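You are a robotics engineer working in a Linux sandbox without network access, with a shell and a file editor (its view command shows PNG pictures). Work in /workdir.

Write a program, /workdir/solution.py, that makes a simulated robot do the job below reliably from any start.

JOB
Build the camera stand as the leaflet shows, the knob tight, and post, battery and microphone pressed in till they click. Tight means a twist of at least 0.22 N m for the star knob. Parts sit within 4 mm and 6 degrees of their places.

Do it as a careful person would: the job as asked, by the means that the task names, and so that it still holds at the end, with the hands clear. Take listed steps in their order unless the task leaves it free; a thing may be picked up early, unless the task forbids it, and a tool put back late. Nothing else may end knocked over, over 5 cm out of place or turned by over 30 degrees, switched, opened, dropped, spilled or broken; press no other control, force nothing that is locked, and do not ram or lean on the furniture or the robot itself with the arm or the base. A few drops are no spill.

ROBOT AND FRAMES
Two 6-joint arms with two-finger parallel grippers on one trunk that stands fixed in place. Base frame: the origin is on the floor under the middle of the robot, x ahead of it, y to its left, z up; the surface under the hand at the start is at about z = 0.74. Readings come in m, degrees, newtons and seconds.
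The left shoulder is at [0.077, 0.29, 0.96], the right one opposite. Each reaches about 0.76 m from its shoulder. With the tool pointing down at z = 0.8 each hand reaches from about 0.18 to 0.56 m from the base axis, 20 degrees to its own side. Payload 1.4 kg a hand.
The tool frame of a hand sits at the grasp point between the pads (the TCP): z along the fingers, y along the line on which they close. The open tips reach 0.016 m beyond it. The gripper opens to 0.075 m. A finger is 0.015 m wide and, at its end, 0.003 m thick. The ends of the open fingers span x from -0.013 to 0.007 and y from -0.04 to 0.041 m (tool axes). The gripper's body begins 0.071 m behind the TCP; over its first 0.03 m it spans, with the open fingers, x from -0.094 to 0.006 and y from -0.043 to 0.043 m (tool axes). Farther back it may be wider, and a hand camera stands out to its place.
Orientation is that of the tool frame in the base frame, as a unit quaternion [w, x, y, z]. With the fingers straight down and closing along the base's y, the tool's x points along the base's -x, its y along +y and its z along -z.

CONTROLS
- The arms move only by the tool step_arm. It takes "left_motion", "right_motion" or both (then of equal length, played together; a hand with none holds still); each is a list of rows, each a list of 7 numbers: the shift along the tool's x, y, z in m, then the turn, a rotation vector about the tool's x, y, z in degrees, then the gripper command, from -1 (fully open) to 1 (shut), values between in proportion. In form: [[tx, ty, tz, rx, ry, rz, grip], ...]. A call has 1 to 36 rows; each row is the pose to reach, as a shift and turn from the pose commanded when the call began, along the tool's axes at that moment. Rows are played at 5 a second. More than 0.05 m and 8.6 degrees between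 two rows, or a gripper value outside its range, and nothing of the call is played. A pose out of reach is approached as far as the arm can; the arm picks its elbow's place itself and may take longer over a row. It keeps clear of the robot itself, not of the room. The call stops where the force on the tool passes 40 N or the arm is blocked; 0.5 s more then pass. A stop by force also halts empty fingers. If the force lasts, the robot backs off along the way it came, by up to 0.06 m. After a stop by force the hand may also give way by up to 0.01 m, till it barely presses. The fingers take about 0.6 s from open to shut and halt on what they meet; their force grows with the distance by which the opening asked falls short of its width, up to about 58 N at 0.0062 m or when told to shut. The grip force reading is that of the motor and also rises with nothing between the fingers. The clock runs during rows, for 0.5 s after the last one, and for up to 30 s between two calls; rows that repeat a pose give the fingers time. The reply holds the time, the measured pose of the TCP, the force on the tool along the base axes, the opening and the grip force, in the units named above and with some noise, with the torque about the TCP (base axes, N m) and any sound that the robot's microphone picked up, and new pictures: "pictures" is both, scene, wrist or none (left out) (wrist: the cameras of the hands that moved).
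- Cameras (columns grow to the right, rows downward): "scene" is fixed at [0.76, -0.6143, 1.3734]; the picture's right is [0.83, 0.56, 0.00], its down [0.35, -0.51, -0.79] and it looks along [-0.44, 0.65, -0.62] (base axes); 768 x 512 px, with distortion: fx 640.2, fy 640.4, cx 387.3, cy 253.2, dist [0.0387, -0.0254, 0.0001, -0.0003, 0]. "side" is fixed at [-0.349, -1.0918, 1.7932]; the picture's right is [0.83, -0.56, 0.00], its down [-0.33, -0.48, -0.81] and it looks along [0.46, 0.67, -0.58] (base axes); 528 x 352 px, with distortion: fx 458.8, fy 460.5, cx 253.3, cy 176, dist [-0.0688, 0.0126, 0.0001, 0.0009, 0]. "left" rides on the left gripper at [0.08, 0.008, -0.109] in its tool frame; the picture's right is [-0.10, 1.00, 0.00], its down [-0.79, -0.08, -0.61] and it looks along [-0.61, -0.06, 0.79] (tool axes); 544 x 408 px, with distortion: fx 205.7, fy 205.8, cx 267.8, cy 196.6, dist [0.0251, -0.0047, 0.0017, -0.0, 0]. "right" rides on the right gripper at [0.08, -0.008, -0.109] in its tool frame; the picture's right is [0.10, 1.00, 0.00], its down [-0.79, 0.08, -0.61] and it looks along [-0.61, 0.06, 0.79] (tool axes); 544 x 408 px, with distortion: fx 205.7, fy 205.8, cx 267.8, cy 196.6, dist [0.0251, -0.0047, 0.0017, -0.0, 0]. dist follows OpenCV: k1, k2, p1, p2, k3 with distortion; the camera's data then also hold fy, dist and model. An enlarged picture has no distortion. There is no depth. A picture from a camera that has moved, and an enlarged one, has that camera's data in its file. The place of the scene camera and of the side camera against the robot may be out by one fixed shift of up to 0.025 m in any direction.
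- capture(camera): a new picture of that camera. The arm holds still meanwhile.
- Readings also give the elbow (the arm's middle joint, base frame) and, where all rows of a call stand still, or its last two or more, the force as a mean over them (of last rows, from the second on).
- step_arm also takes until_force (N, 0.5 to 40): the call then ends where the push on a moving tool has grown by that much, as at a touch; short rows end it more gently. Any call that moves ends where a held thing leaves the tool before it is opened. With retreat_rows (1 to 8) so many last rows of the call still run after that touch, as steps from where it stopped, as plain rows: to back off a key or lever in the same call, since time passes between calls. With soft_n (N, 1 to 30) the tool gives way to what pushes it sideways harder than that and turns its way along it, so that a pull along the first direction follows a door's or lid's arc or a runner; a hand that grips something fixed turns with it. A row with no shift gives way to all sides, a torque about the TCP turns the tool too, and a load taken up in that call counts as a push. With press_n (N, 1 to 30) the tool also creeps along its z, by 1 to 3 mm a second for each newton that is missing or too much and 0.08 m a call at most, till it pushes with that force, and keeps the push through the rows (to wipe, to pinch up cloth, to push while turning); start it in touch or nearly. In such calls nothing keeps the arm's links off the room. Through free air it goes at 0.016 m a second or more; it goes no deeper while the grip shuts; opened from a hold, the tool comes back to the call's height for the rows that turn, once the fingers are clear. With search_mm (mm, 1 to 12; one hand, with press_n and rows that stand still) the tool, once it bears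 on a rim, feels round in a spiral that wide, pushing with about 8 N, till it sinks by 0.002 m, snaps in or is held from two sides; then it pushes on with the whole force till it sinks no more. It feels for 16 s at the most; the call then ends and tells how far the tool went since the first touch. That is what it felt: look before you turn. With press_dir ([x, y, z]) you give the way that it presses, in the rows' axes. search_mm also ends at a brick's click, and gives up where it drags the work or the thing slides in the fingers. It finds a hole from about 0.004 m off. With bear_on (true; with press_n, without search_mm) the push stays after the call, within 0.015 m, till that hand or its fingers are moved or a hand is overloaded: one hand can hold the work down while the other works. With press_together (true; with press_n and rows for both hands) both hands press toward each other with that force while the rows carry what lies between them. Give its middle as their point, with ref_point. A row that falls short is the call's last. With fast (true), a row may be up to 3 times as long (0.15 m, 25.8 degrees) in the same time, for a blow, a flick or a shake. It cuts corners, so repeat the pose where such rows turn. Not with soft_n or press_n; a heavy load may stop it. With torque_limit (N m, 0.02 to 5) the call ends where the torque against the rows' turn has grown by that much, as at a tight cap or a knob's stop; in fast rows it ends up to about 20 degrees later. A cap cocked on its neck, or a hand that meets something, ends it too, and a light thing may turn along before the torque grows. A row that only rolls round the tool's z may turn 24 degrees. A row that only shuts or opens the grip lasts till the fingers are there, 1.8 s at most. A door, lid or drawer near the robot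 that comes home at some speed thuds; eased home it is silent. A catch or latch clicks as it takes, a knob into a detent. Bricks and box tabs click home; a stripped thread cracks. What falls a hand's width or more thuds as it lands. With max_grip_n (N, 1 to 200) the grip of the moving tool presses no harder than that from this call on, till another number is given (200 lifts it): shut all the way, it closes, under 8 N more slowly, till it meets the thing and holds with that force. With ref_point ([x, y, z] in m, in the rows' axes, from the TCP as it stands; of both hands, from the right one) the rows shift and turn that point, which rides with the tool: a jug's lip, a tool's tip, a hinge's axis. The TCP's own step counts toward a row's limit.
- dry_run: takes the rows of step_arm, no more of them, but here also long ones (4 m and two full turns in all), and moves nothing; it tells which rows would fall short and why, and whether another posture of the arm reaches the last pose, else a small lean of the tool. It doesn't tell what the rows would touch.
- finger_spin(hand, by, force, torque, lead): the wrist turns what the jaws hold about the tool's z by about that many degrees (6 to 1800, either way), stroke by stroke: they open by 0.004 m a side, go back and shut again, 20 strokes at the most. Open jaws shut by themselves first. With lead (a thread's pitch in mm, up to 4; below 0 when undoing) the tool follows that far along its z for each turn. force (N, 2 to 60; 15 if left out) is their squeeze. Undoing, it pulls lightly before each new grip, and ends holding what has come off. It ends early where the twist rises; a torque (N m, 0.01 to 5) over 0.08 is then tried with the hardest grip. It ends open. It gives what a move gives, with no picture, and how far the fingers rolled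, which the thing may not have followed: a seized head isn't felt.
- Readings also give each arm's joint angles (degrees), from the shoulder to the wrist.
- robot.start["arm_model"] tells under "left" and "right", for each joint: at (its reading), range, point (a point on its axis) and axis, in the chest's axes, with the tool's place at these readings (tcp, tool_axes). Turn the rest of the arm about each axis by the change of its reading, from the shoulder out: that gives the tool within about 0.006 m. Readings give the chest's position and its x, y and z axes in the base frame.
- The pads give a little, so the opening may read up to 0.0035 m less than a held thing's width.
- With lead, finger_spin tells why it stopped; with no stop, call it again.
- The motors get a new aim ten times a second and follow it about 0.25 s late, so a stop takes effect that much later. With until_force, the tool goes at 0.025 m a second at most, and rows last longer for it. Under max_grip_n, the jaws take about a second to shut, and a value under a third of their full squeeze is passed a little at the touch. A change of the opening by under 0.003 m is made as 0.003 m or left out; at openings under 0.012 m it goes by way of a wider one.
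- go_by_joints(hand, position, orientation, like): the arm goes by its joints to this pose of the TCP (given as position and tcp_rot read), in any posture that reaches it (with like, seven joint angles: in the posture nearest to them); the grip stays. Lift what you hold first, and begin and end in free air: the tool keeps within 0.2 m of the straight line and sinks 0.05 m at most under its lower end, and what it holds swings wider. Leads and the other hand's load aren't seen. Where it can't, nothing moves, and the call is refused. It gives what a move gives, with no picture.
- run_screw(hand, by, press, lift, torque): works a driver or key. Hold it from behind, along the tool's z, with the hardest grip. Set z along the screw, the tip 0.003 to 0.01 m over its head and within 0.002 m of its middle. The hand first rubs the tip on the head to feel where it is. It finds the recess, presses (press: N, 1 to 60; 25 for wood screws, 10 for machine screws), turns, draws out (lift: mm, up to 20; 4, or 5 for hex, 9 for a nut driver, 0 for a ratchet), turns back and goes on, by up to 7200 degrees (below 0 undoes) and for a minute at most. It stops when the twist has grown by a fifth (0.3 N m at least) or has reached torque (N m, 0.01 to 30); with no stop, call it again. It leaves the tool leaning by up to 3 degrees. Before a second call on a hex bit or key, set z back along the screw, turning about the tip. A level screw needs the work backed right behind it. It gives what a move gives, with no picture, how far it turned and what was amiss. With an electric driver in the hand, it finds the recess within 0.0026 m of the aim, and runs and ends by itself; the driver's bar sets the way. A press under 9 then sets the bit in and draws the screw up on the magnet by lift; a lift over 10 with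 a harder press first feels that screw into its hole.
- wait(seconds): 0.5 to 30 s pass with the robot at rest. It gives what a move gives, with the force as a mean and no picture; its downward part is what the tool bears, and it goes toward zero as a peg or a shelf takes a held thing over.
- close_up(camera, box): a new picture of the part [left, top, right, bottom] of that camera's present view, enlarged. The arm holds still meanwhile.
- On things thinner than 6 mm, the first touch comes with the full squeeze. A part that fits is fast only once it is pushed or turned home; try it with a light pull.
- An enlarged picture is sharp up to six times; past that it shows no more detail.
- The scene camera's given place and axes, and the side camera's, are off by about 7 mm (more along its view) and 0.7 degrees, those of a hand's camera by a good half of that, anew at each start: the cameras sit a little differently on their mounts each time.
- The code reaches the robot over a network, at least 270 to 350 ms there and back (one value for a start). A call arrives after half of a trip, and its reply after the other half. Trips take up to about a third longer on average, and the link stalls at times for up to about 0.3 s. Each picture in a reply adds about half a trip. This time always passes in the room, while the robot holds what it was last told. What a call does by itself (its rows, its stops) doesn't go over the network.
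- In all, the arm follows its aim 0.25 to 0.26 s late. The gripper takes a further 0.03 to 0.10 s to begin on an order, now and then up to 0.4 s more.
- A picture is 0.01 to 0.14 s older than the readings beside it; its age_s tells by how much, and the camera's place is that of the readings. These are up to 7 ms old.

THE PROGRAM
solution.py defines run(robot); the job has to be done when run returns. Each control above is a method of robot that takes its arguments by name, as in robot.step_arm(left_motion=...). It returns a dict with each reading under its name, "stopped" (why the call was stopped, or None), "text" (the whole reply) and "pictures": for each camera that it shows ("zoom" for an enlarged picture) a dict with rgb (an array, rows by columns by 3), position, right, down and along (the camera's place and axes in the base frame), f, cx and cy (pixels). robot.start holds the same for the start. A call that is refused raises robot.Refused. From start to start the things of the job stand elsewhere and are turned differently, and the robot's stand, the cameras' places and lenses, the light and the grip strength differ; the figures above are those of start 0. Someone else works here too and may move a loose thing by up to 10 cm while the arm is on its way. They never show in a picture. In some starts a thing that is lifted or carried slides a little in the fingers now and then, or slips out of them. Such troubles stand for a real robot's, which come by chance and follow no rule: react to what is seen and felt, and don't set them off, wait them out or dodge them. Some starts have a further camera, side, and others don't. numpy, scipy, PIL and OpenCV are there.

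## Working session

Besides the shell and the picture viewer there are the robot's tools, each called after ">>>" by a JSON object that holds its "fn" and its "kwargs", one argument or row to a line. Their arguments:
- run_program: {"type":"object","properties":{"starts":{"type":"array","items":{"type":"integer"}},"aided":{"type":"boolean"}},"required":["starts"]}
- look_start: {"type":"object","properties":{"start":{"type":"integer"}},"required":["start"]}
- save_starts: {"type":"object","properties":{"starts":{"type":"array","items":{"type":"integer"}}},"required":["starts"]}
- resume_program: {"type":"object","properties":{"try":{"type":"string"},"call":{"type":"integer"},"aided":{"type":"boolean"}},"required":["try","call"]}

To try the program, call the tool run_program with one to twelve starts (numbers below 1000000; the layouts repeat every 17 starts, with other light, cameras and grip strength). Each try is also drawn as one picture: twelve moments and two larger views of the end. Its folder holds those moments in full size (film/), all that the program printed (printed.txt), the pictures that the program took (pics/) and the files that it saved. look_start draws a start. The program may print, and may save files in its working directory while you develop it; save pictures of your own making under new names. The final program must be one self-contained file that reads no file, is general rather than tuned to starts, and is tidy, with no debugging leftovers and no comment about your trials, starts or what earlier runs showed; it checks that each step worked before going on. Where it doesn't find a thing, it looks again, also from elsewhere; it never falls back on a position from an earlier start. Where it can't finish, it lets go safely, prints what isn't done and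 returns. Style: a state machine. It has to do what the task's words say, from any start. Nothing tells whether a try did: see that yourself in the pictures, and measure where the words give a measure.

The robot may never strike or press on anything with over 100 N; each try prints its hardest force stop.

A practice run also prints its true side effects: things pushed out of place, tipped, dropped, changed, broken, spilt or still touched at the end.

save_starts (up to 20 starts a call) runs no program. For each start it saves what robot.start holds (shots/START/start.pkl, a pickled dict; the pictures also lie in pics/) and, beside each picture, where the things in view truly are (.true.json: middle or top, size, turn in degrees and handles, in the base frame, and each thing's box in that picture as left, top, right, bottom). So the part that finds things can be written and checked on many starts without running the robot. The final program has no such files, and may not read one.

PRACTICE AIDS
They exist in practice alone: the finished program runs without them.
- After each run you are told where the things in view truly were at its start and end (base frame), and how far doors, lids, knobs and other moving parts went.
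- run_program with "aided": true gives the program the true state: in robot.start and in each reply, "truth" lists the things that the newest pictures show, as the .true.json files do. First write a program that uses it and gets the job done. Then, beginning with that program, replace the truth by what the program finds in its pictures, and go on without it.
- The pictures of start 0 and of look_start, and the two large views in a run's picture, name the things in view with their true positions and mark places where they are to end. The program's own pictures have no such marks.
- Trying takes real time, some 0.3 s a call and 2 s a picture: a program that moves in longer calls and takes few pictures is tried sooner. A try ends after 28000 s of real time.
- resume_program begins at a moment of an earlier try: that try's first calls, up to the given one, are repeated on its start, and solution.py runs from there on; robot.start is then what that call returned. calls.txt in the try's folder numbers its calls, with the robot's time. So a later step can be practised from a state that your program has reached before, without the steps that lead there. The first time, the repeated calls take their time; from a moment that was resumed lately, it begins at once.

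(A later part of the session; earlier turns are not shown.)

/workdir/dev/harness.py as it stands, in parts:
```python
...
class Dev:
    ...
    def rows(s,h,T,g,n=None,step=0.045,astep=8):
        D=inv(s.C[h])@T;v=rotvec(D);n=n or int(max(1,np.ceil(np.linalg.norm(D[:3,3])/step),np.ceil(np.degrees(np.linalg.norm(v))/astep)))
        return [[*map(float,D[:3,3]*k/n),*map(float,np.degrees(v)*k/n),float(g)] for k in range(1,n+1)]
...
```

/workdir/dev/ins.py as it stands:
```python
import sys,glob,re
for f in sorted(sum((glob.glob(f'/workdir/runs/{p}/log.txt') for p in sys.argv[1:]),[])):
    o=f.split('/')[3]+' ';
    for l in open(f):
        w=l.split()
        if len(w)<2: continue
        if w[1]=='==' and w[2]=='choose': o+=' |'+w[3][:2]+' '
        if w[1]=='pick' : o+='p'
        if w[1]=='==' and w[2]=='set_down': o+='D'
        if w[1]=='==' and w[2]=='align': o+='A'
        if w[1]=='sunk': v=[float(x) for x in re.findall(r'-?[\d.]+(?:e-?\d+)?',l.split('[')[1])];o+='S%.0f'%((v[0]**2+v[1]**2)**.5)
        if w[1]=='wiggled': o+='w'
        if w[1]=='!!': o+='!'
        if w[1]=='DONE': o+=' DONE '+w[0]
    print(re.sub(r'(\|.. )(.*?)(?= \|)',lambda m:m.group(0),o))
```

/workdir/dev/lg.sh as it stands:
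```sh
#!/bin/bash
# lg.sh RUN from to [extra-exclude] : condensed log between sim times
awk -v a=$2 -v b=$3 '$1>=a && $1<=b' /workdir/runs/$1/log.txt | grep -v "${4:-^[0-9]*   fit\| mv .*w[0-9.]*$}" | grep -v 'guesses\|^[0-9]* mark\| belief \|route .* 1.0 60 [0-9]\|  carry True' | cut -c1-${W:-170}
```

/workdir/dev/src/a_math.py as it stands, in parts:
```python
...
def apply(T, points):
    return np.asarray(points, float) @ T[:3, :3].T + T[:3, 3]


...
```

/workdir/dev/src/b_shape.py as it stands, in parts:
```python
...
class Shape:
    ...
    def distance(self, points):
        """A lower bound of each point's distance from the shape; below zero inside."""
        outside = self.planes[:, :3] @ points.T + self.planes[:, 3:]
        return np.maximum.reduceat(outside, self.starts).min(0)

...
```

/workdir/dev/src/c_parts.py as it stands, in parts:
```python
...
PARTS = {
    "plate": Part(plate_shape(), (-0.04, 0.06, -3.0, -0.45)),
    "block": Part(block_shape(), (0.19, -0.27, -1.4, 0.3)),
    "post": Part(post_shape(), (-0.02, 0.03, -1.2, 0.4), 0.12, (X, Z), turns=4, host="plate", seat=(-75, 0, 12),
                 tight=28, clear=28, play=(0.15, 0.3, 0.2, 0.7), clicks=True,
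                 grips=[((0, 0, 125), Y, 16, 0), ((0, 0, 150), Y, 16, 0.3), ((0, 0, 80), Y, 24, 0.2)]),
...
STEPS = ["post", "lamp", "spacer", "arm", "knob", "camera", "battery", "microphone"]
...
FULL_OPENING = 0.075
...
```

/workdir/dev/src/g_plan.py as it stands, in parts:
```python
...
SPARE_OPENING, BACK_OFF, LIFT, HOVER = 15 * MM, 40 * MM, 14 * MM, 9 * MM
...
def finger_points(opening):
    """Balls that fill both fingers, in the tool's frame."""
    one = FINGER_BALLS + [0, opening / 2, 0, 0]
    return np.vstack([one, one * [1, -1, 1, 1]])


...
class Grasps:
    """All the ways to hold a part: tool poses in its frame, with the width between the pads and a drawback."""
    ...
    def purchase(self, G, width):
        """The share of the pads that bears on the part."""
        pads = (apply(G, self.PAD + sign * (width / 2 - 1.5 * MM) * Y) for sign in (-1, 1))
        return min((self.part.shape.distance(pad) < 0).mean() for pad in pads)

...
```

```bash
cd /workdir; python3 dev/ins.py '020*'; W=190 dev/lg.sh 020_start20 100 150 XXX | head -60
```

```text
020_start17  |po pAS2 |la pAS1 |sp pAS3wwAS0 |ar ppAS0 |kn pAS3wwAS4wwAS4ww |ca pAS0 |ba pAS3wwAS2wwAS2wwAS1!AS1 |mi pD |mi pAS1 DONE 1068
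020_start19  |po ppAS0 |la ppAS1 |sp pAS0w |ar pAS1 |kn pppAS1 |ca ppAS1 |ba ppAS4wwAS1 |mi ppD |mi pp! |mi pAS6wwAS6wwAS3 DONE 1011
020_start20  |po pppAS0 |la ppp! |la pp!AS4wwAS1 |sp ppAS1 |ar pAS1 |kn pAS1 |ca pAD |ca pAS1 |ba pD |ba pAS3wwAS2wwAS1AS3ww!AS1ww |mi pA!D |mi pA!D |mi pA!D |mi pA!D |mi pA!D |mi pA!D
020_start25  |po ! |po ! |po ! |po ! |po ! |po !
020_start26  |mi  |po pppAS1 |la ppAS0 |sp pAS1 |ar ppD |ar pAS0 |kn pAS3ww |ca pAAS2 |ba pAS3AS0 |mi ! |mi pD |mi ppAAS2 DONE 1069
020_start28  |po pppAS0 |la pD |la pAS0 |sp pAS2w |ar pAS1 |kn pD |kn pAS2w |ca pD |ca pAS1 |ba p! |ba pAS1 |mi ppp! |mi pD |mi pAS0 DONE 1086
020_start29  |po pAS0 |la pD |la ppp! |la pAS2 |sp ppAS2 |ar pAAS2 |kn pAS1 |ca ppAS2 |ba pAS4ww |mi pD |mi pAS1 DONE 1096
020_start30  |po pAS0 |la pD |la pAS0 |sp pAS1 |ar pAS2 |kn pAS2wwAS2wwAS2wwAS2ww!AS1 |ca ! |ca pAS1 |ba pAS0 |mi pD |mi pAS1 DONE 1047
100     mv l 18 [464.1   0.5 878.5] lead [-0.02  0.13 -0.31  0.82 -0.03  0.09] F [-1.4  0.2  0. ] w15.6 heard: snap
100 push 19 [-0.5   1.21  0.56] [ 0.19 -0.04 -0.05] heard: snap
100 == release post call 56
105   fit 44 left post OK  s0.68 n255 seen0.87 sur1.0 tint0.99 c0.00 [-1.7  0.   0. ] [ 0.2  0.  -0.6] 
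105   fit 44 left plate OK  s0.74 n405 seen0.53 sur1.1 tint0.83 c0.00 [0.6 0.2 0.2] [ 0.1  0.  -0. ] 
105   fit 45 scene post OK  s0.72 n325 seen0.84 sur0.9 tint0.93 c0.00 [ 0.4 -0.  -0.6] [0.1 0.8 0.1] 
105   fit 45 scene plate OK  s0.78 n262 seen0.32 sur0.8 tint0.94 c0.00 [-0.   0.   0.1] [-0. -0. -0.] 
105 == check_seat post call 61
105 seated post [-0.19  0.09  0.03] [-0.13  0.07 -0.38]
105 == next_step post call 61
105   fit 46 scene plate OK  s0.70 n714 seen0.88 sur0.4 tint0.74 c0.00 [-0.  0.  0.] [-0. -0. -0.] 
105   fit 46 scene block OK  s0.66 n272 seen0.86 sur1.1 tint0.97 c0.00 [-0.1 -0.2 -0.2] [-0.1  0.1 -0.1] 
105 == look_ahead lamp call 62
105 == choose lamp call 62
105 plan lamp 0 False ('right', 3.33, 0.03, [0.0, -8.0, 29.0], 'skew', 0, 'tilt', 38, None)
111 == approach lamp call 63
116   fit 47 right lamp OK  s0.53 n541 seen1.00 sur1.0 tint0.86 c0.00 [ 0.9  0.5 -0.7] [ 0.1 -0.5 -0.2] 
116   fit 48 scene lamp OK  s0.70 n555 seen0.96 sur0.4 tint0.97 c0.00 [-0.1 -0.1  0.2] [ 0. -0. -0.] 
120   fit 49 right lamp OK  s0.49 n537 seen1.00 sur0.5 tint0.87 c0.00 [ 0.2 -0.2  0.1] [-0.1 -0.1 -0.1] 
126   fit 50 right lamp BAD s0.42 n525 seen0.99 sur1.8 tint0.80 c0.00 [0.8 2.  0.7] [ 0.1 -0.2  0. ] 
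126   shifted lamp lamp
126   fit 51 scene lamp OK  s0.64 n426 seen0.74 sur0.5 tint1.00 c0.00 [1.4 0.  0.1] [ 0.  -0.  -1.2] 
126 pick miss [ 1.28 -0.6  -1.54] [-0.59 -0.09 -0.83]
131   fit 52 right lamp OK  s0.46 n526 seen0.99 sur1.4 tint0.76 c0.00 [0.9 1.7 0.7] [ 0.1 -0.2  0. ] 
131 pick miss [-0.74 -2.37 -1.36] [ 0.27  0.11 -0.02]
136   fit 53 right lamp BAD s0.33 n524 seen0.99 sur1.6 tint0.75 c0.00 [0.5 0.2 0.6] [-0.1 -0.1 -0.1] 
136   shifted lamp lamp
136   fit 54 scene lamp OK  s0.64 n420 seen0.73 sur1.0 tint0.99 c0.00 [3.8 0.3 0.1] [ 0.  -0.  -2.4] 
136 pick miss [ 4.72 -3.39 -2.59] [-1.32 -0.11 -1.87]
136 !! MISHAP the hand does not get to the lamp
136 == recover lamp call 78
141 == next_step lamp call 80
141   fit 55 scene plate OK  s0.68 n697 seen0.86 sur0.3 tint0.76 c0.00 [-0.  0.  0.] [-0. -0. -0.] 
141   fit 55 scene block OK  s0.63 n162 seen0.51 sur0.6 tint1.00 c0.00 [-0.  -0.1 -0.1] [-0.  0.  0.] 
141 == look_ahead lamp call 81
141 == choose lamp call 81
141 plan lamp 0 False ('right', 6.21, 0.03, [0.0, -8.0, 29.0], 'skew', 0, 'tilt', 38, None)
141 == approach lamp call 81
146   fit 56 right lamp OK  s0.53 n544 seen1.00 sur0.8 tint0.88 c0.00 [-0.3 -1.1 -0.2] [-0.1 -0.  -0.2] 
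146   fit 57 scene lamp OK  s0.67 n570 seen0.99 sur0.5 tint0.98 c0.00 [-0.   0.1  0. ] [ 0. -0.  0.] 
150   fit 58 right lamp OK  s0.48 n538 seen1.00 sur0.8 tint0.85 c0.00 [-0.1  0.6 -0.5] [-0. -0. -0.] 
```

```bash
cd /workdir; W=190 dev/lg.sh 020_start29 135 185 XXX | head -70
```

```text
140   fit 48 right lamp OK  s0.62 n337 seen0.60 sur1.5 tint0.97 c0.00 [3.8 1.9 0.5] [-0.9  0.4 -1.6] 
140   fit 49 scene lamp OK  s0.54 n277 seen0.50 sur1.9 tint1.00 c0.00 [-3.1 -1.1  0. ] [0.2 0.6 0.8] 
140 == next_step lamp call 74
140   fit 50 scene plate OK  s0.68 n713 seen0.86 sur0.4 tint0.69 c0.00 [-0.  -0.   0.1] [ 0. -0. -0.] 
140   fit 50 scene block OK  s0.69 n281 seen0.89 sur0.6 tint1.00 c0.00 [-0.1  0.   0.1] [-0. -0. -0.] 
140 == look_ahead lamp call 75
140 == choose lamp call 75
140 plan lamp 0 False ('right', 2.62, 0.03, [0.0, -5.0, 28.0], 'skew', 0, 'tilt', 21, None)
140 == approach lamp call 75
147   fit 51 right plate OK  s0.69 n527 seen0.66 sur0.9 tint0.67 c0.00 [-0.1 -1.1 -0.9] [-0.   0.1 -0.1] 
147   fit 51 right block OK  s0.65 n245 seen0.79 sur1.3 tint1.00 c0.00 [-0.7  0.2  1. ] [ 0.2 -0.   0.1] 
147   fit 52 right lamp OK  s0.68 n362 seen0.65 sur1.7 tint0.98 c0.00 [ 0.3 -0.3  1.5] [-0.3  0.2  0. ] 
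147   fit 53 scene lamp OK  s0.67 n556 seen1.00 sur0.8 tint0.95 c0.00 [-0.  -0.   0.2] [ 0.1  0.1 -0. ] 
153   fit 54 right lamp OK  s0.67 n148 seen0.27 sur0.7 tint0.95 c0.00 [-0.1 -0.4  0.3] [-0.2  0.1 -0. ] 
158   shifted lamp lamp
158   fit 55 scene lamp OK  s0.55 n428 seen0.71 sur1.0 tint0.95 c0.00 [ 3.5  0.9 -0. ] [ 0.  -0.  -2.5] 
158 pick miss [ 3.5   0.16 -3.08] [-0.68 -0.32 -2.26]
163   shifted lamp lamp
163   fit 56 scene lamp OK  s0.56 n458 seen0.77 sur1.8 tint0.95 c0.00 [ 6.8  1.1 -0. ] [ 0.  -0.  -4.8] 
163 pick miss [13.27  0.83 -4.54] [-1.76  0.26 -4.45]
169   shifted lamp lamp
169   fit 57 scene lamp OK  s0.54 n445 seen0.75 sur1.4 tint0.93 c0.00 [ 6.5  0.9 -0. ] [ 0.  -0.  -2.1] 
169 pick miss [ 9.25  1.07 -3.1 ] [-0.63  0.14 -2.11]
169 !! MISHAP the hand does not get to the lamp
169 == recover lamp call 88
174 == next_step lamp call 90
174   fit 58 scene plate OK  s0.66 n690 seen0.83 sur0.4 tint0.69 c0.00 [-0.  -0.   0.1] [ 0. -0. -0.] 
174   fit 58 scene block OK  s0.69 n281 seen0.89 sur0.5 tint1.00 c0.00 [-0.1  0.   0. ] [-0. -0. -0.] 
174 == look_ahead lamp call 91
174 == choose lamp call 91
174 plan lamp 0 False ('right', 2.02, 0.03, [6.0, 0.0, 25.0], 'skew', 0, 'tilt', 30, None)
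174 == approach lamp call 91
182   fit 59 right plate OK  s0.64 n509 seen0.70 sur1.1 tint0.73 c0.00 [ 0.4 -0.6  0.5] [ 0.3  0.3 -0.2] 
182   fit 59 right block OK  s0.65 n81 seen0.26 sur1.1 tint1.00 c0.00 [0.4 0.1 1.2] [ 0.3 -0.  -0.1] 
182   fit 60 right lamp OK  s0.71 n345 seen0.69 sur2.0 tint0.94 c0.00 [ 0.  -0.1  0.2] [ 0.2 -0.   0.4] 
182   fit 61 scene lamp OK  s0.49 n298 seen0.50 sur0.6 tint0.99 c0.00 [-0. -0.  0.] [ 0.  -0.1 -0.1] 
```

```bash
cd /workdir; grep -n "pick miss\|^[0-9]* plan \|MISHAP\|grasped" runs/020_start28/log.txt | tail -22 | cut -c1-170; grep  "pick miss\|^[0-9]* plan \|MISHAP\|grasped" runs/020_start19/log.txt | tail -22 | cut -c1-170
```

```text
589:820 plan camera 0 False ('right', 0.16, 0.056, [-0.0, 3.0, 62.0], 'skew', 0, 'tilt', 15, None)
624:851 plan battery 0 False ('right', 1.27, 0.042, [0.0, 3.0, 29.0], 'skew', 0, 'tilt', 15, None)
636:870 pick miss [0.28 0.18 0.93] [ 0.11 -0.16  0.12]
638:872 grasped 0.041 0.042
640:877 !! MISHAP stopped in row 6 (right hand): the held thing left the tool; the commanded pose is now the measured one
657:882 plan battery 0 False ('right', 1.27, 0.042, [0.0, 3.0, 29.0], 'skew', 0, 'tilt', 14, None)
669:898 pick miss [-0.49 -0.57 -1.13] [-0.02 -0.16  0.27]
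671:901 grasped 0.0408 0.042
677:903 plan battery 0 False ('right', 0.38, 0.042, [-0.0, 3.0, 30.0], 'skew', 0, 'tilt', 16, None)
722:934 plan microphone 0 False ('left', 6.99, 0.025, [11.0, 0.0, 75.0], 'skew', 0, 'tilt', 19, [0.34, 0.09])
732:957 pick miss [ 0.56  2.05 -1.46] [-0.26 -0.25  0.11]
734:961 pick miss [3.44 2.52 2.8 ] [-0.31  0.41  0.46]
736:966 pick miss [2.95 2.34 0.35] [0.   0.24 0.23]
737:966 !! MISHAP the hand does not get to the microphone
746:970 plan microphone 0 False ('left', 7.86, 0.025, [11.0, -3.0, 76.0], 'skew', 0, 'tilt', 19, [0.34, 0.09])
755:988 pick miss [ 0.73  1.52 -0.82] [-0.01 -0.08  0.36]
757:990 grasped 0.0245 0.025
762:992 plan microphone 0 False ('left', 5.85, 0.025, [11.0, -3.0, 74.0], 'skew', 0, 'tilt', 19, [0.34, 0.09])
777:1015 plan microphone 0 False ('right', 2.14, 0.016, [7.0, -0.0, 49.0], 'skew', 0, 'tilt', 48, None)
787:1039 pick miss [-0.24  0.05 -1.17] [ 0.18  0.02 -0.14]
789:1041 grasped 0.0146 0.016
794:1043 plan microphone 0 False ('right', 1.02, 0.016, [8.0, -0.0, 50.0], 'skew', 0, 'tilt', 48, None)
671 pick miss [-1.78  0.76  0.44] [-0.04 -0.06 -0.32]
673 grasped 0.0556 0.056
675 plan camera 0 False ('right', 0.55, 0.056, [-0.0, 2.0, 61.0], 'skew', 0, 'tilt', 30, None)
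712 plan battery 0 False ('left', 2.44, 0.042, [0.0, 7.0, 27.0], 'skew', 0, 'tilt', 37, None)
733 pick miss [-2.14  0.61  1.77] [-0.12 -0.24 -0.21]
738 pick miss [-1.43  0.4   1.07] [-0.11 -0.09 -0.03]
740 grasped 0.0408 0.042
742 plan battery 0 False ('left', 1.46, 0.042, [0.0, 5.0, 27.0], 'skew', 0, 'tilt', 38, None)
802 plan microphone 0 False ('left', 8.09, 0.016, [8.0, 0.0, 32.0], 'skew', 10, 'tilt', 49, [0.33, 0.34])
825 pick miss [-4.36 -0.09 -0.81] [-0.02 -0.24  0.32]
829 pick miss [ 0.19 -1.06  1.42] [-0.11 -0.07 -0.21]
831 grasped 0.0145 0.016
833 plan microphone 0 False ('left', 6.4, 0.016, [7.0, -0.0, 31.0], 'skew', 0, 'tilt', 50, [0.33, 0.34])
854 plan microphone 0 False ('left', 2.69, 0.016, [8.0, 0.0, 43.0], 'skew', 0, 'tilt', 26, None)
872 pick miss [ 0.02 -2.11 -0.27] [ 0.26 -0.01  0.32]
876 pick miss [ 0.2  -0.91 -0.01] [0.16 0.08 0.3 ]
878 grasped 0.0207 0.016
880 !! MISHAP the fingers did not close on the microphone as planned
883 plan microphone 0 False ('left', 3.69, 0.016, [10.0, 3.0, 46.0], 'skew', 0, 'tilt', 29, None)
897 pick miss [ 0.51  0.88 -1.02] [-0.28 -0.04 -0.08]
899 grasped 0.0147 0.016
901 plan microphone 0 False ('left', 2.24, 0.016, [13.0, 4.0, 44.0], 'skew', 0, 'tilt', 30, None)
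```

```bash
cd /workdir/dev; cat > g1.py <<'E'
from base import *
for n in STEPS:
    g=Grasps(PARTS[n]);p=PARTS[n];rows=[]
    for G,w,c in zip(g.poses,g.widths,g.costs):
        b=finger_points(min(w+SPARE_OPENING,FULL_OPENING));cl=(p.shape.distance(apply(G,b[:,:3]))-b[:,3]).min()
        rows.append((w*1e3,c,cl*1e3,g.purchase(G,w),abs(G[0,1])))
    r=np.array(rows);print(n,len(r))
    for key in np.unique(r[:,[0,1,4]].round(2),axis=0):
        m=(np.abs(r[:,[0,1,4]]-key)<0.006).all(1)
        if n in('lamp','arm','battery') and key[1]<3 and (r[m,2].min()<4 or r[m,3].min()<0.15): print('  ',key,m.sum(),'clear',np.percentile(r[m,2],[0,50,100]).round(1),'purch',np.percentile(r[m,3],[0,50,100]).round(2))
    print('   min clear',r[:,2].min().round(1),(r[:,2]<2.5).sum(),'min purchase',r[:,3].min().round(2))
E
python3 g1.py
```

```text
post 1616
   min clear 3.5 0 min purchase 0.5
lamp 2090
   [16.   0.4  0. ] 29 clear [0.5 1.9 4.1] purch [0.5  0.53 0.63]
   [16.    0.55  0.  ] 32 clear [0.5 3.7 5.8] purch [0.67 0.7  0.8 ]
   [16.    0.85  0.  ] 37 clear [0.5 4.7 7.3] purch [0.6  0.63 0.77]
   [16.  1.  0.] 39 clear [0.5 4.1 7.5] purch [0.5  0.53 0.67]
   [16.    1.15  0.  ] 46 clear [-0.7  4.8  7.5] purch [0.67 0.7  0.8 ]
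   [16.   1.4  0. ] 39 clear [0.5 5.4 7.5] purch [0.43 0.47 0.63]
   [16.    1.45  0.  ] 47 clear [0.3 5.4 7.5] purch [0.6  0.63 0.77]
   [16.  2.  0.] 48 clear [-0.5  6.5  7.5] purch [0.43 0.47 0.67]
   [30.  0.  0.] 64 clear [3.5 7.5 7.5] purch [0.67 0.87 1.  ]
   [30.   0.2  0. ] 64 clear [2.5 7.5 7.5] purch [0.47 0.87 1.  ]
   [30.    0.45  0.  ] 64 clear [0.5 7.5 7.5] purch [0.77 0.9  1.  ]
   [30.    1.45  1.  ] 16 clear [-1.  -0.2  1. ] purch [0.43 0.47 0.5 ]
   [30.  2.  1.] 36 clear [-0.6  1.1  4. ] purch [0.27 0.33 0.47]
   min clear -1.0 205 min purchase 0.0
spacer 2304
   min clear 7.5 0 min purchase 0.6
arm 1170
   [16.   0.4  0. ] 30 clear [0.3 1.9 4.1] purch [0.5  0.53 0.63]
   [16.    0.55  0.  ] 34 clear [0.5 3.8 5.8] purch [0.67 0.7  0.8 ]
   [16.    0.85  0.  ] 39 clear [-0.1  4.7  7.4] purch [0.6  0.63 0.8 ]
   [16.  1.  0.] 45 clear [-0.9  6.   7.5] purch [0.5  0.53 0.67]
   [16.    1.15  0.  ] 47 clear [-0.8  7.3  7.5] purch [0.67 0.7  0.8 ]
   [16.   1.4  0. ] 41 clear [-0.8  5.2  7.5] purch [0.43 0.47 0.73]
   [16.    1.45  0.  ] 52 clear [-0.7  7.1  7.5] purch [0.6  0.63 0.77]
   [16.  2.  0.] 49 clear [-0.8  7.5  7.5] purch [0.43 0.47 0.67]
   [30.    1.45  1.  ] 16 clear [-1.  -0.2  1. ] purch [0.43 0.47 0.5 ]
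   [30.  2.  1.] 40 clear [-0.8  0.9  4. ] purch [0.27 0.33 0.6 ]
   min clear -1.0 160 min purchase 0.27
knob 1160
   min clear 8.2 0 min purchase 0.0
camera 768
   min clear 7.5 0 min purchase 1.0
battery 4608
   min clear 7.5 0 min purchase 0.17
microphone 10176
   min clear 3.7 0 min purchase 0.3
```

```bash
cd /workdir; grep -n "not seen in the hand" runs/020_start20/log.txt | head -2; n=$(grep -n "not seen in the hand" runs/020_start20/log.txt | head -1 | cut -d: -f1); sed -n "$((n-32)),$((n+3))p" runs/020_start20/log.txt | cut -c1-170
```

```text
861:1097 !! MISHAP the microphone is not seen in the hand
909:1157 !! MISHAP the microphone is not seen in the hand
1057 mark battery 1 1.01 19.18
1057   fit 230 scene camera OK  s0.51 n211 seen0.45 sur1.0 tint0.96 c0.00 [ 0.   0.1 -0. ] [-0.  -0.  -0.2] 
1057 == check_seat battery call 484
1057 seated battery [ 0.24 -1.6   2.14] [-3.47 -0.2   0.92]
1057 belief plate [469.0, -77.0, 760.0] -90 block [570.0, 115.0, 757.0] -83 post [469.0, -2.0, 842.0] -90 lamp [469.0, -72.0, 862.0] -90 spacer [469.0, -2.0, 886.0] -90 a
1057 == next_step battery call 484
1057   fit 231 scene plate OK  s0.66 n572 seen0.70 sur1.2 tint0.62 c0.00 [-0.3  0.   0. ] [0.  0.  0.2] 
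1057   fit 231 scene block OK  s0.80 n139 seen0.44 sur0.2 tint0.96 c0.00 [ 0. -0. -0.] [-0.  0. -0.] 
1057 == look_ahead microphone call 485
1057 == choose microphone call 485
1057   carry True k=18 [306. 177. 772.] table 14 plate 50 [ 521. -160.  830.] camera 5 plate 9
1057 plan microphone 0 False ('right', 2.54, 0.016, [7.0, -0.0, 49.0], 'skew', 0, 'tilt', 48, None)
1057 == approach microphone call 485
1061 route right 1.0 60 2 
1067   fit 232 right microphone OK  s0.76 n73 seen1.00 sur0.9 tint1.00 c0.00 [-0.   0.3  1.3] [ 0.1 -0.   0. ] 
1067   fit 233 left microphone OK  s0.68 n120 seen0.62 sur0.6 tint1.00 c0.00 [ 0.2 -0.9  0.2] [-0.1 -0.  -0.2] 
1071   fit 234 right microphone OK  s0.73 n38 seen1.00 sur0.6 tint0.99 c0.00 [-0.3 -0.2  0.3] [-0.  0.  0.] 
1076   fit 235 left microphone OK  s0.93 n35 seen0.18 sur0.4 tint1.00 c0.00 [-0.  -0.1 -0.2] [-0.  0. -0.] 
1076 pick miss [-1.5  -0.16 -0.28] [ 0.1  -0.16  0.02]
1076 == grasp microphone call 495
1078 grasped 0.0146 0.016
1080 == carry microphone call 497
1080   fit 236 left microphone OK  s0.88 n27 seen0.14 sur0.5 tint0.78 c0.00 [-0.3 -0.7 -0.3] [-0.  -0.   0.5] 
1080   carry True k=19 [306. 179. 773.] table 14 plate 50 [ 522. -162.  829.] camera 6 plate 9
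1080 plan microphone 0 False ('right', 1.17, 0.016, [8.0, -0.0, 48.0], 'skew', 0, 'tilt', 48, None)
1080 route right 1.0 60 3 
1097   fit 237 right plate OK  s0.76 n173 seen0.26 sur2.1 tint1.00 c0.00 [-1.9 -1.3  0.5] [-0.1  0.2  0.4] 
1097 == align microphone call 503
1097   fit 238 right plate OK  s0.87 n87 seen0.13 sur2.8 tint1.00 c0.00 [-0.1 -0.8  0.6] [-0.  -0.1  0.2] 
1097   fit 239 left microphone BAD s0.79 n31 seen0.18 sur0.8 tint0.16 c1.00 [ 0.2 -0.8  0.8] [-0.   0.  -0.1] 
1097   fit 239 left plate OK  s0.79 n159 seen0.19 sur1.2 tint0.93 c0.00 [ 0.3 -0.2  0.5] [-0.1  0.1  0.1] 
1097   fit 240 left microphone BAD s0.79 n34 seen0.20 sur0.9 tint0.15 c1.00 [ 0.2 -1.3  0.2] [ 0.2  0.3 -0. ] 
1097 !! MISHAP the microphone is not seen in the hand
1097 == recover microphone call 507
1104 == carry microphone call 509
1104   fit 241 left microphone BAD s0.73 n32 seen0.18 sur1.0 tint0.15 c1.00 [ 0.1 -1.4 -0. ] [ 0.2  0.4 -0. ] 
```

```bash
cd /workdir; cat dev/harness.py | head -40; for r in runs/020_*; do echo $r; awk '$1<20' $r/log.txt | grep 'judge\| post ' | grep ' OK ' | awk '{k=$5; s=substr($7,2); if(s>m[k]){m[k]=s;c[k]=$4}} END{for(k in m) printf "%s %s(%s) ", k,m[k],substr(c[k],1,2); print ""}'; done; W=150 dev/lg.sh 020_start25 0 30 XXX | grep 'block\|post\|==' | head -70
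```

```text
import pickle,time,os,sys
from kin import *
np.set_printoptions(precision=2,suppress=True,linewidth=200)
class Cam:
    def __init__(s,p):
        s.T=pose(np.array([p['right'],p['down'],p['along']]).T,p['position'])
        u,_,v=np.linalg.svd(s.T[:3,:3]);s.T[:3,:3]=u@v
        s.K=np.array([[p['f'],0,p['cx']],[0,p.get('fy',p['f']),p['cy']],[0,0,1]])
        s.dist=np.array(p.get('dist',np.zeros(5)),float);s.h,s.w=p['rgb'].shape[:2]
    def proj(s,P):
        Q=app(inv(s.T),np.atleast_2d(P))
        return cv2.projectPoints(Q,np.zeros(3),np.zeros(3),s.K,s.dist)[0][:,0]
    def box(s,P,r,minzoom=None):
        c=s.proj(P)[0];d=app(inv(s.T),P)[2];k=s.K[0,0]*r/d
        hh=max(k,s.h/12);hw=hh*s.w/s.h
        hh=min(hh,s.h/2);hw=min(hw,s.w/2)
        c=np.clip(c,[hw,hh],[s.w-hw,s.h-hh])
        return [int(round(v)) for v in (c[0]-hw,c[1]-hh,c[0]+hw,c[1]+hh)]
class Dev:
    def __init__(s,robot):
        s.robot=robot;s.C={h:read_pose(robot.start,h) for h in SIDE};s.g={h:-1 for h in SIDE};s.r=robot.start;s.log=[]
        s.f=open('log.txt','w');s.t0=time.time();s.keep('start',robot.start)
    def p(s,*a): print(*a,file=s.f,flush=True)
    def keep(s,tag,r):
        s.log.append((tag,{h:c.copy() for h,c in s.C.items()},r));return r
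    def save(s):
        s.p('real',time.time()-s.t0,s.t0);pickle.dump(s.log,open('log.pkl','wb'))
    def rows(s,h,T,g,n=None,step=0.045,astep=8):
        D=inv(s.C[h])@T;v=rotvec(D);n=n or int(max(1,np.ceil(np.linalg.norm(D[:3,3])/step),np.ceil(np.degrees(np.linalg.norm(v))/astep)))
        return [[*map(float,D[:3,3]*k/n),*map(float,np.degrees(v)*k/n),float(g)] for k in range(1,n+1)]
    def go(s,h,T,tag='',g=None,hold=0,pictures='none',n=None,**kw):
        if g is not None: s.g[h]=g
        rows=s.rows(h,T,s.g[h],n);rows+=[rows[-1]]*hold
        s.r=r=s.robot.step_arm(**{h+'_motion':rows},pictures=pictures,**kw);s.C[h]=read_pose(r,h) if r['stopped'] else T.copy()
        s.show(h,tag);return s.keep(tag,r)
    def show(s,h,tag):
        r=s.r;T=read_pose(r,h)
        s.p(tag,h,r['time_s'],'p',T[:3,3]*1e3,'err',(T[:3,3]-s.C[h][:3,3])*1e3,np.degrees(rotvec(T@inv(s.C[h]))),'F',r[h+'_ft_force'],r[h+'_ft_torque'],'w',r[h+'_grip_width'],r[h+'_grasp_force'],r['stopped'],
          [l for l in r['text'].split('\n') if not l.startswith(('left_','right_','chest','time_s')) and 'joints allow' not in l])
    def zoom(s,cam,box,tag):
runs/020_start17
battery 0.80(sc) camera 0.47(le) spacer 0.92(sc) block 0.74(le) plate 0.63(sc) arm 0.79(sc) microphone 0.77(le) knob 0.76(sc) lamp 0.70(sc) post 0.73(ri) 
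runs/020_start19
battery 0.80(sc) camera 0.67(sc) spacer 0.83(sc) block 0.68(sc) plate 0.74(sc) arm 0.72(sc) microphone 0.75(sc) knob 0.68(sc) lamp 0.67(sc) post 0.66(sc) 
runs/020_start20
battery 0.78(sc) camera 0.70(sc) spacer 0.87(le) block 0.65(le) plate 0.76(sc) arm 0.74(sc) microphone 0.78(le) knob 0.73(sc) lamp 0.71(sc) post 0.76(sc) 
runs/020_start25
battery 0.77(sc) camera 0.63(sc) spacer 0.85(sc) block 0.46(le) plate 0.77(sc) arm 0.71(sc) microphone 0.56(ri) knob 0.72(sc) lamp 0.67(sc) 
runs/020_start26
battery 0.82(sc) camera 0.64(sc) spacer 0.84(sc) block 0.71(le) plate 0.71(sc) arm 0.63(sc) microphone 0.67(le) knob 0.76(sc) lamp 0.69(sc) post 0.71(sc) 
runs/020_start28
battery 0.85(sc) camera 0.78(sc) spacer 0.76(le) block 0.63(le) plate 0.72(sc) arm 0.74(sc) microphone 0.70(le) knob 0.78(sc) lamp 0.68(sc) post 0.69(sc) 
runs/020_start29
battery 0.86(sc) camera 0.62(sc) spacer 0.87(sc) block 0.64(sc) plate 0.71(sc) arm 0.76(sc) microphone 0.78(sc) knob 0.76(sc) lamp 0.68(sc) post 0.69(sc) 
runs/020_start30
battery 0.80(sc) camera 0.60(le) spacer 0.90(sc) block 0.67(le) plate 0.70(sc) arm 0.79(sc) microphone 0.70(sc) knob 0.71(sc) lamp 0.71(sc) post 0.68(sc) 
0 == survey None call 0
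0   fit 1 scene block BAD s0.26 n208 seen0.69 sur1.3 tint0.44 c0.00 [ 2.  -7.8 -0. ] [ 0.  -0.   2.3] judge
0   fit 1 scene block BAD s0.12 n193 seen0.64 sur1.0 tint0.76 c0.00 [-3.3 -2.8  0. ] [-0.   0.   5.3] judge
0   fit 1 scene block BAD s0.25 n300 seen1.00 sur2.2 tint0.12 c0.00 [-3.7 12.1  0.2] [-0.1  0.  -5.9] judge
0   fit 1 scene block BAD s0.15 n186 seen0.62 sur0.8 tint0.75 c0.00 [-5.8 -2.6 -0. ] [-0.   0.  -0.7] judge
0   fit 1 scene block BAD s0.25 n249 seen0.78 sur1.2 tint0.18 c0.00 [0.1 7.3 0. ] [ 0.1 -0.  -0.9] judge
0   fit 1 scene block BAD s0.08 n224 seen0.70 sur1.0 tint0.42 c0.00 [-0.5 -3.5  0.1] [ 0. -0.  5.] judge
0   fit 1 scene block BAD s0.25 n318 seen1.00 sur2.1 tint0.09 c0.00 [-4.3  7.8 -0. ] [ 0.  -0.1 -9.7] judge
0   fit 1 scene block BAD s0.11 n219 seen0.69 sur0.8 tint0.41 c0.00 [-5.5 -3.2  0. ] [-0.   0.1 -0.4] judge
0   fit 6 scene block BAD s0.23 n211 seen0.70 sur1.5 tint0.41 c0.00 [ 0.8 -7.6 -0.5] [-0.2 -0.2  0.9] judge
0   fit 7 scene block BAD s0.14 n195 seen0.65 sur1.1 tint0.77 c0.00 [-3.7 -3.1 -0. ] [0.  0.  5.2] judge
0   fit 4 left block BAD s0.29 n142 seen0.57 sur1.0 tint0.89 c0.00 [ 3.4 -3.6  1. ] [-0.1  0.1  3.4] judge
0   fit 4 left block BAD s0.33 n228 seen0.78 sur1.2 tint0.53 c0.00 [ 4.6  3.  -1.1] [ 0.1 -0.2 -5. ] judge
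0   fit 4 left block BAD s0.20 n168 seen0.68 sur1.4 tint0.79 c0.00 [-3.5  0.5  0.3] [-0.   0.1  8. ] judge
0   fit 4 left block BAD s0.35 n313 seen1.00 sur3.9 tint0.79 c0.00 [-23.9  -7.8  -9.3] [-0.9  1.   1.1] judge
0   fit 4 left block BAD s0.36 n271 seen0.92 sur3.1 tint0.25 c0.00 [10.1 16.7 -5.9] [ 0.9 -0.2  5. ] judge
0   fit 4 left block BAD s0.36 n275 seen0.88 sur1.9 tint0.19 c0.00 [ 3.4 10.1 -3.6] [ 0.4 -0.2 -1.6] judge
0   fit 4 left block BAD s0.25 n150 seen0.68 sur2.5 tint0.67 c0.00 [  0.9 -11.6   3.7] [-0.5  0.3  8.7] judge
0   fit 4 left block BAD s0.40 n295 seen1.00 sur3.7 tint0.94 c0.00 [-22.1  -7.2  -9. ] [-0.9  0.9  0.1] judge
0   fit 8 left block OK  s0.46 n183 seen0.59 sur1.6 tint0.86 c0.00 [ 4.8 -2.9  1.8] [-0.1  0.7  3.9] judge
0   fit 1 scene block BAD s0.03 n67 seen0.22 sur0.4 tint0.07 c0.00 [-1.6 -0.1  0. ] [-0.  -0.  -0.3] 
0   fit 3 right block BAD s0.07 n250 seen1.00 sur0.8 tint0.91 c0.00 [0.4 1.  4. ] [-0.5  0.5  0. ] 
0   fit 4 left block BAD s0.27 n144 seen0.58 sur0.8 tint0.89 c0.00 [ 0.2 -0.7 -0.5] [ 0.  -0.1 -0. ] 
0   fit 5 side block BAD s0.12 n301 seen1.00 sur0.8 tint0.82 c0.00 [-2.6  2.1  1.1] [-0.1 -0.  -0.2] 
0   fit 9 scene post BAD s0.13 n234 seen0.61 sur2.2 tint0.75 c0.00 [5.9 0.7 0.2] [-0.3  4.3  4.5] 
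0   fit 10 scene post BAD s0.17 n321 seen0.83 sur3.0 tint1.00 c0.00 [ -8.1 -10.1  -0.8] [ 4.5 -1.2  3.1] 
0   fit 11 right post BAD s0.06 n128 seen0.39 sur2.2 tint0.00 c0.00 [-15.3  -1.5   1.1] [ 0.8 -2.3 -2.5] 
0   fit 12 right post BAD s0.04 n284 seen0.73 sur1.6 tint0.01 c0.00 [-1.6 -0.8 -5.5] [ 2.3 -2.2 -2.1] 
0   fit 13 side post BAD s0.06 n343 seen0.90 sur2.2 tint0.87 c0.00 [-7.3  1.2  6.5] [-2.1 -2.9  6.4] 
0   fit 14 side post BAD s0.04 n324 seen0.85 sur1.0 tint0.79 c0.00 [3.6 2.4 0.9] [-1.8  0.7  0.5] 
30   fit 26 scene block BAD s0.04 n66 seen0.22 sur0.9 tint0.10 c0.00 [-1.6 -2.  -0.1] [-0.  -0.  -0.3] 
30   fit 27 right block BAD s0.07 n318 seen1.00 sur2.7 tint0.89 c0.00 [7.3 3.8 3.4] [-0.5 -0.1  1.2] 
30   fit 28 left block BAD s0.08 n210 seen0.67 sur1.2 tint0.95 c0.00 [ 2.1 -0.3  2.1] [-0.3  0.2  0.3] 
30   fit 29 side block BAD s0.13 n301 seen1.00 sur0.9 tint0.82 c0.00 [-3.4  2.4 -0.7] [ 0.  -0.  -0.4] 
30   fit 30 scene post BAD s0.14 n234 seen0.61 sur2.4 tint0.75 c0.00 [ 7.1  1.1 -0.3] [-1.   4.7  4.6] 
30   fit 31 scene post BAD s0.17 n321 seen0.83 sur2.7 tint1.00 c0.00 [-6.7 -9.2 -0.7] [ 4.1 -1.1 -0.5] 
30   fit 32 left post BAD s0.09 n234 seen0.85 sur2.0 tint0.79 c0.00 [-1.  -0.6 -5.8] [ 0.2  0.5 -2.2] 
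30   fit 33 left post BAD s0.07 n326 seen0.84 sur2.7 tint0.74 c0.00 [ 3.6  3.5 -5. ] [-0.7  1.  -8.2] 
30   fit 34 right post BAD s0.05 n329 seen0.85 sur1.4 tint0.65 c0.00 [ 4.5  2.6 -1.2] [-1.8  1.6  3.9] 
30   fit 35 right post BAD s0.06 n331 seen0.86 sur1.6 tint0.50 c0.00 [ 7.7 -2.9  1.7] [0.7 2.5 0.4] 
30   fit 36 side post BAD s0.05 n333 seen0.87 sur1.9 tint0.87 c0.00 [-6.8 -1.3  2.5] [-0.2 -4.1  0.1] 
30   fit 37 side post BAD s0.04 n326 seen0.85 sur1.1 tint0.77 c0.00 [2.5 3.1 0.3] [-2.1  1.4 -0.6] 
30   fit 38 scene block BAD s0.03 n66 seen0.22 sur0.2 tint0.09 c0.00 [-0.4 -0.2 -0. ] [ 0.  -0.  -0.1] 
30   fit 39 scene post BAD s0.13 n236 seen0.61 sur2.6 tint0.73 c0.00 [ 7.2  1.2 -0.4] [-0.   4.4  9. ] 
30   fit 40 scene post BAD s0.17 n321 seen0.83 sur2.8 tint1.00 c0.00 [-6.8 -9.  -1.1] [ 4.3 -1.1  1.3] 
30   fit 41 scene post BAD s0.14 n237 seen0.62 sur2.3 tint0.76 c0.00 [7.3 1.7 0.3] [-0.3  4.4  5.3] 
30   fit 42 scene post BAD s0.17 n321 seen0.83 sur2.8 tint1.00 c0.00 [-7.  -9.5 -1.1] [ 3.8 -1.   2.8] 
30   fit 43 scene post BAD s0.13 n236 seen0.61 sur2.5 tint0.75 c0.00 [ 7.2  1.6 -0.4] [-0.5  4.8  6.5] 
30   fit 44 scene post BAD s0.16 n321 seen0.83 sur2.7 tint1.00 c0.00 [-6.9 -9.5 -0.8] [ 4.  -1.1  0.9] 
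30   fit 38 scene post OK  s0.52 n233 seen1.00 sur1.5 tint1.00 c0.00 [-2.6  3.4  6.3] [2.4 3.5 2. ] judge
30   fit 38 scene post BAD s0.34 n301 seen1.00 sur1.5 tint0.87 c0.00 [-3.9  0.5 -0.7] [-2.1  6.5  0.7] judge
30   fit 38 scene post OK  s0.43 n329 seen1.00 sur2.4 tint1.00 c0.00 [ 3.5 -0.3 -1. ] [-2.2 11.2 -1.6] judge
30   fit 38 scene post BAD s0.33 n385 seen1.00 sur3.2 tint1.00 c0.00 [11.2  3.9  7.8] [ 0.5  6.2 -8.9] judge
30   fit 45 scene post OK  s0.44 n287 seen1.00 sur2.2 tint1.00 c0.00 [1.6 3.5 9.6] [-2.1 -0.  -0.9] judge
30   fit 46 scene post BAD s0.27 n331 seen1.00 sur0.8 tint1.00 c0.00 [-0.8 -3.1 -0.3] [ 0.8 -2.   2.3] judge
30   fit 47 scene block BAD s0.03 n63 seen0.21 sur1.0 tint0.09 c0.00 [-0.9 -2.7 -0.1] [-0.  -0.  -0.2] 
30   fit 48 right block BAD s0.06 n317 seen1.00 sur2.1 tint0.89 c0.00 [3.4 5.5 0. ] [-0.2 -0.2  0.6] 
30   fit 49 left block BAD s0.08 n205 seen0.66 sur2.6 tint0.91 c0.00 [ 3.2  2.1 -3.8] [ 0.4 -0.3  0.2] 
30   fit 50 side block BAD s0.13 n301 seen1.00 sur1.1 tint0.82 c0.00 [-3.5  2.3  0.8] [-0.1 -0.  -0.4] 
30   fit 51 scene post BAD s0.14 n236 seen0.62 sur2.3 tint0.76 c0.00 [7.8 2.3 0.1] [-0.2  4.5  4.2] 
30   fit 52 scene post BAD s0.16 n321 seen0.83 sur2.5 tint1.00 c0.00 [-6.3 -8.7 -0.6] [ 3.6 -1.  -1. ] 
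30   fit 53 left post BAD s0.11 n234 seen0.85 sur1.8 tint0.77 c0.00 [-1.2 -0.7 -4.5] [ 0.9 -0.9 -2.6] 
30   fit 54 left post BAD s0.07 n330 seen0.84 sur2.3 tint0.72 c0.00 [-2.4  7.5 -3.3] [-2.9  0.1  0.6] 
30   fit 55 right post BAD s0.06 n327 seen0.85 sur1.3 tint0.65 c0.00 [ 5.   2.2 -1.3] [-1.7  1.8 -0.6] 
30   fit 56 right post BAD s0.06 n330 seen0.86 sur1.8 tint0.48 c0.00 [ 7.7 -3.   2.1] [ 0.8  2.5 -2.4] 
30   fit 57 side post BAD s0.06 n334 seen0.87 sur1.9 tint0.87 c0.00 [-6.  -0.9  4.1] [-0.4 -4.1 -1.9] 
30   fit 58 side post BAD s0.03 n328 seen0.86 sur1.6 tint0.79 c0.00 [5.2 2.1 3.6] [-2.8  1.1 -2.2] 
30   fit 59 scene post BAD s0.14 n235 seen0.61 sur2.2 tint0.76 c0.00 [ 7.8  2.2 -0. ] [-0.2  4.4  3.3] 
30   fit 60 scene post BAD s0.16 n320 seen0.83 sur2.8 tint1.00 c0.00 [-6.6 -9.6 -0.9] [ 3.1 -0.9  2.5] 
30   fit 61 left post BAD s0.08 n312 seen0.83 sur1.9 tint0.77 c0.00 [-2.4  1.9 -4.3] [-0.9 -0.1 -1.8] 
```

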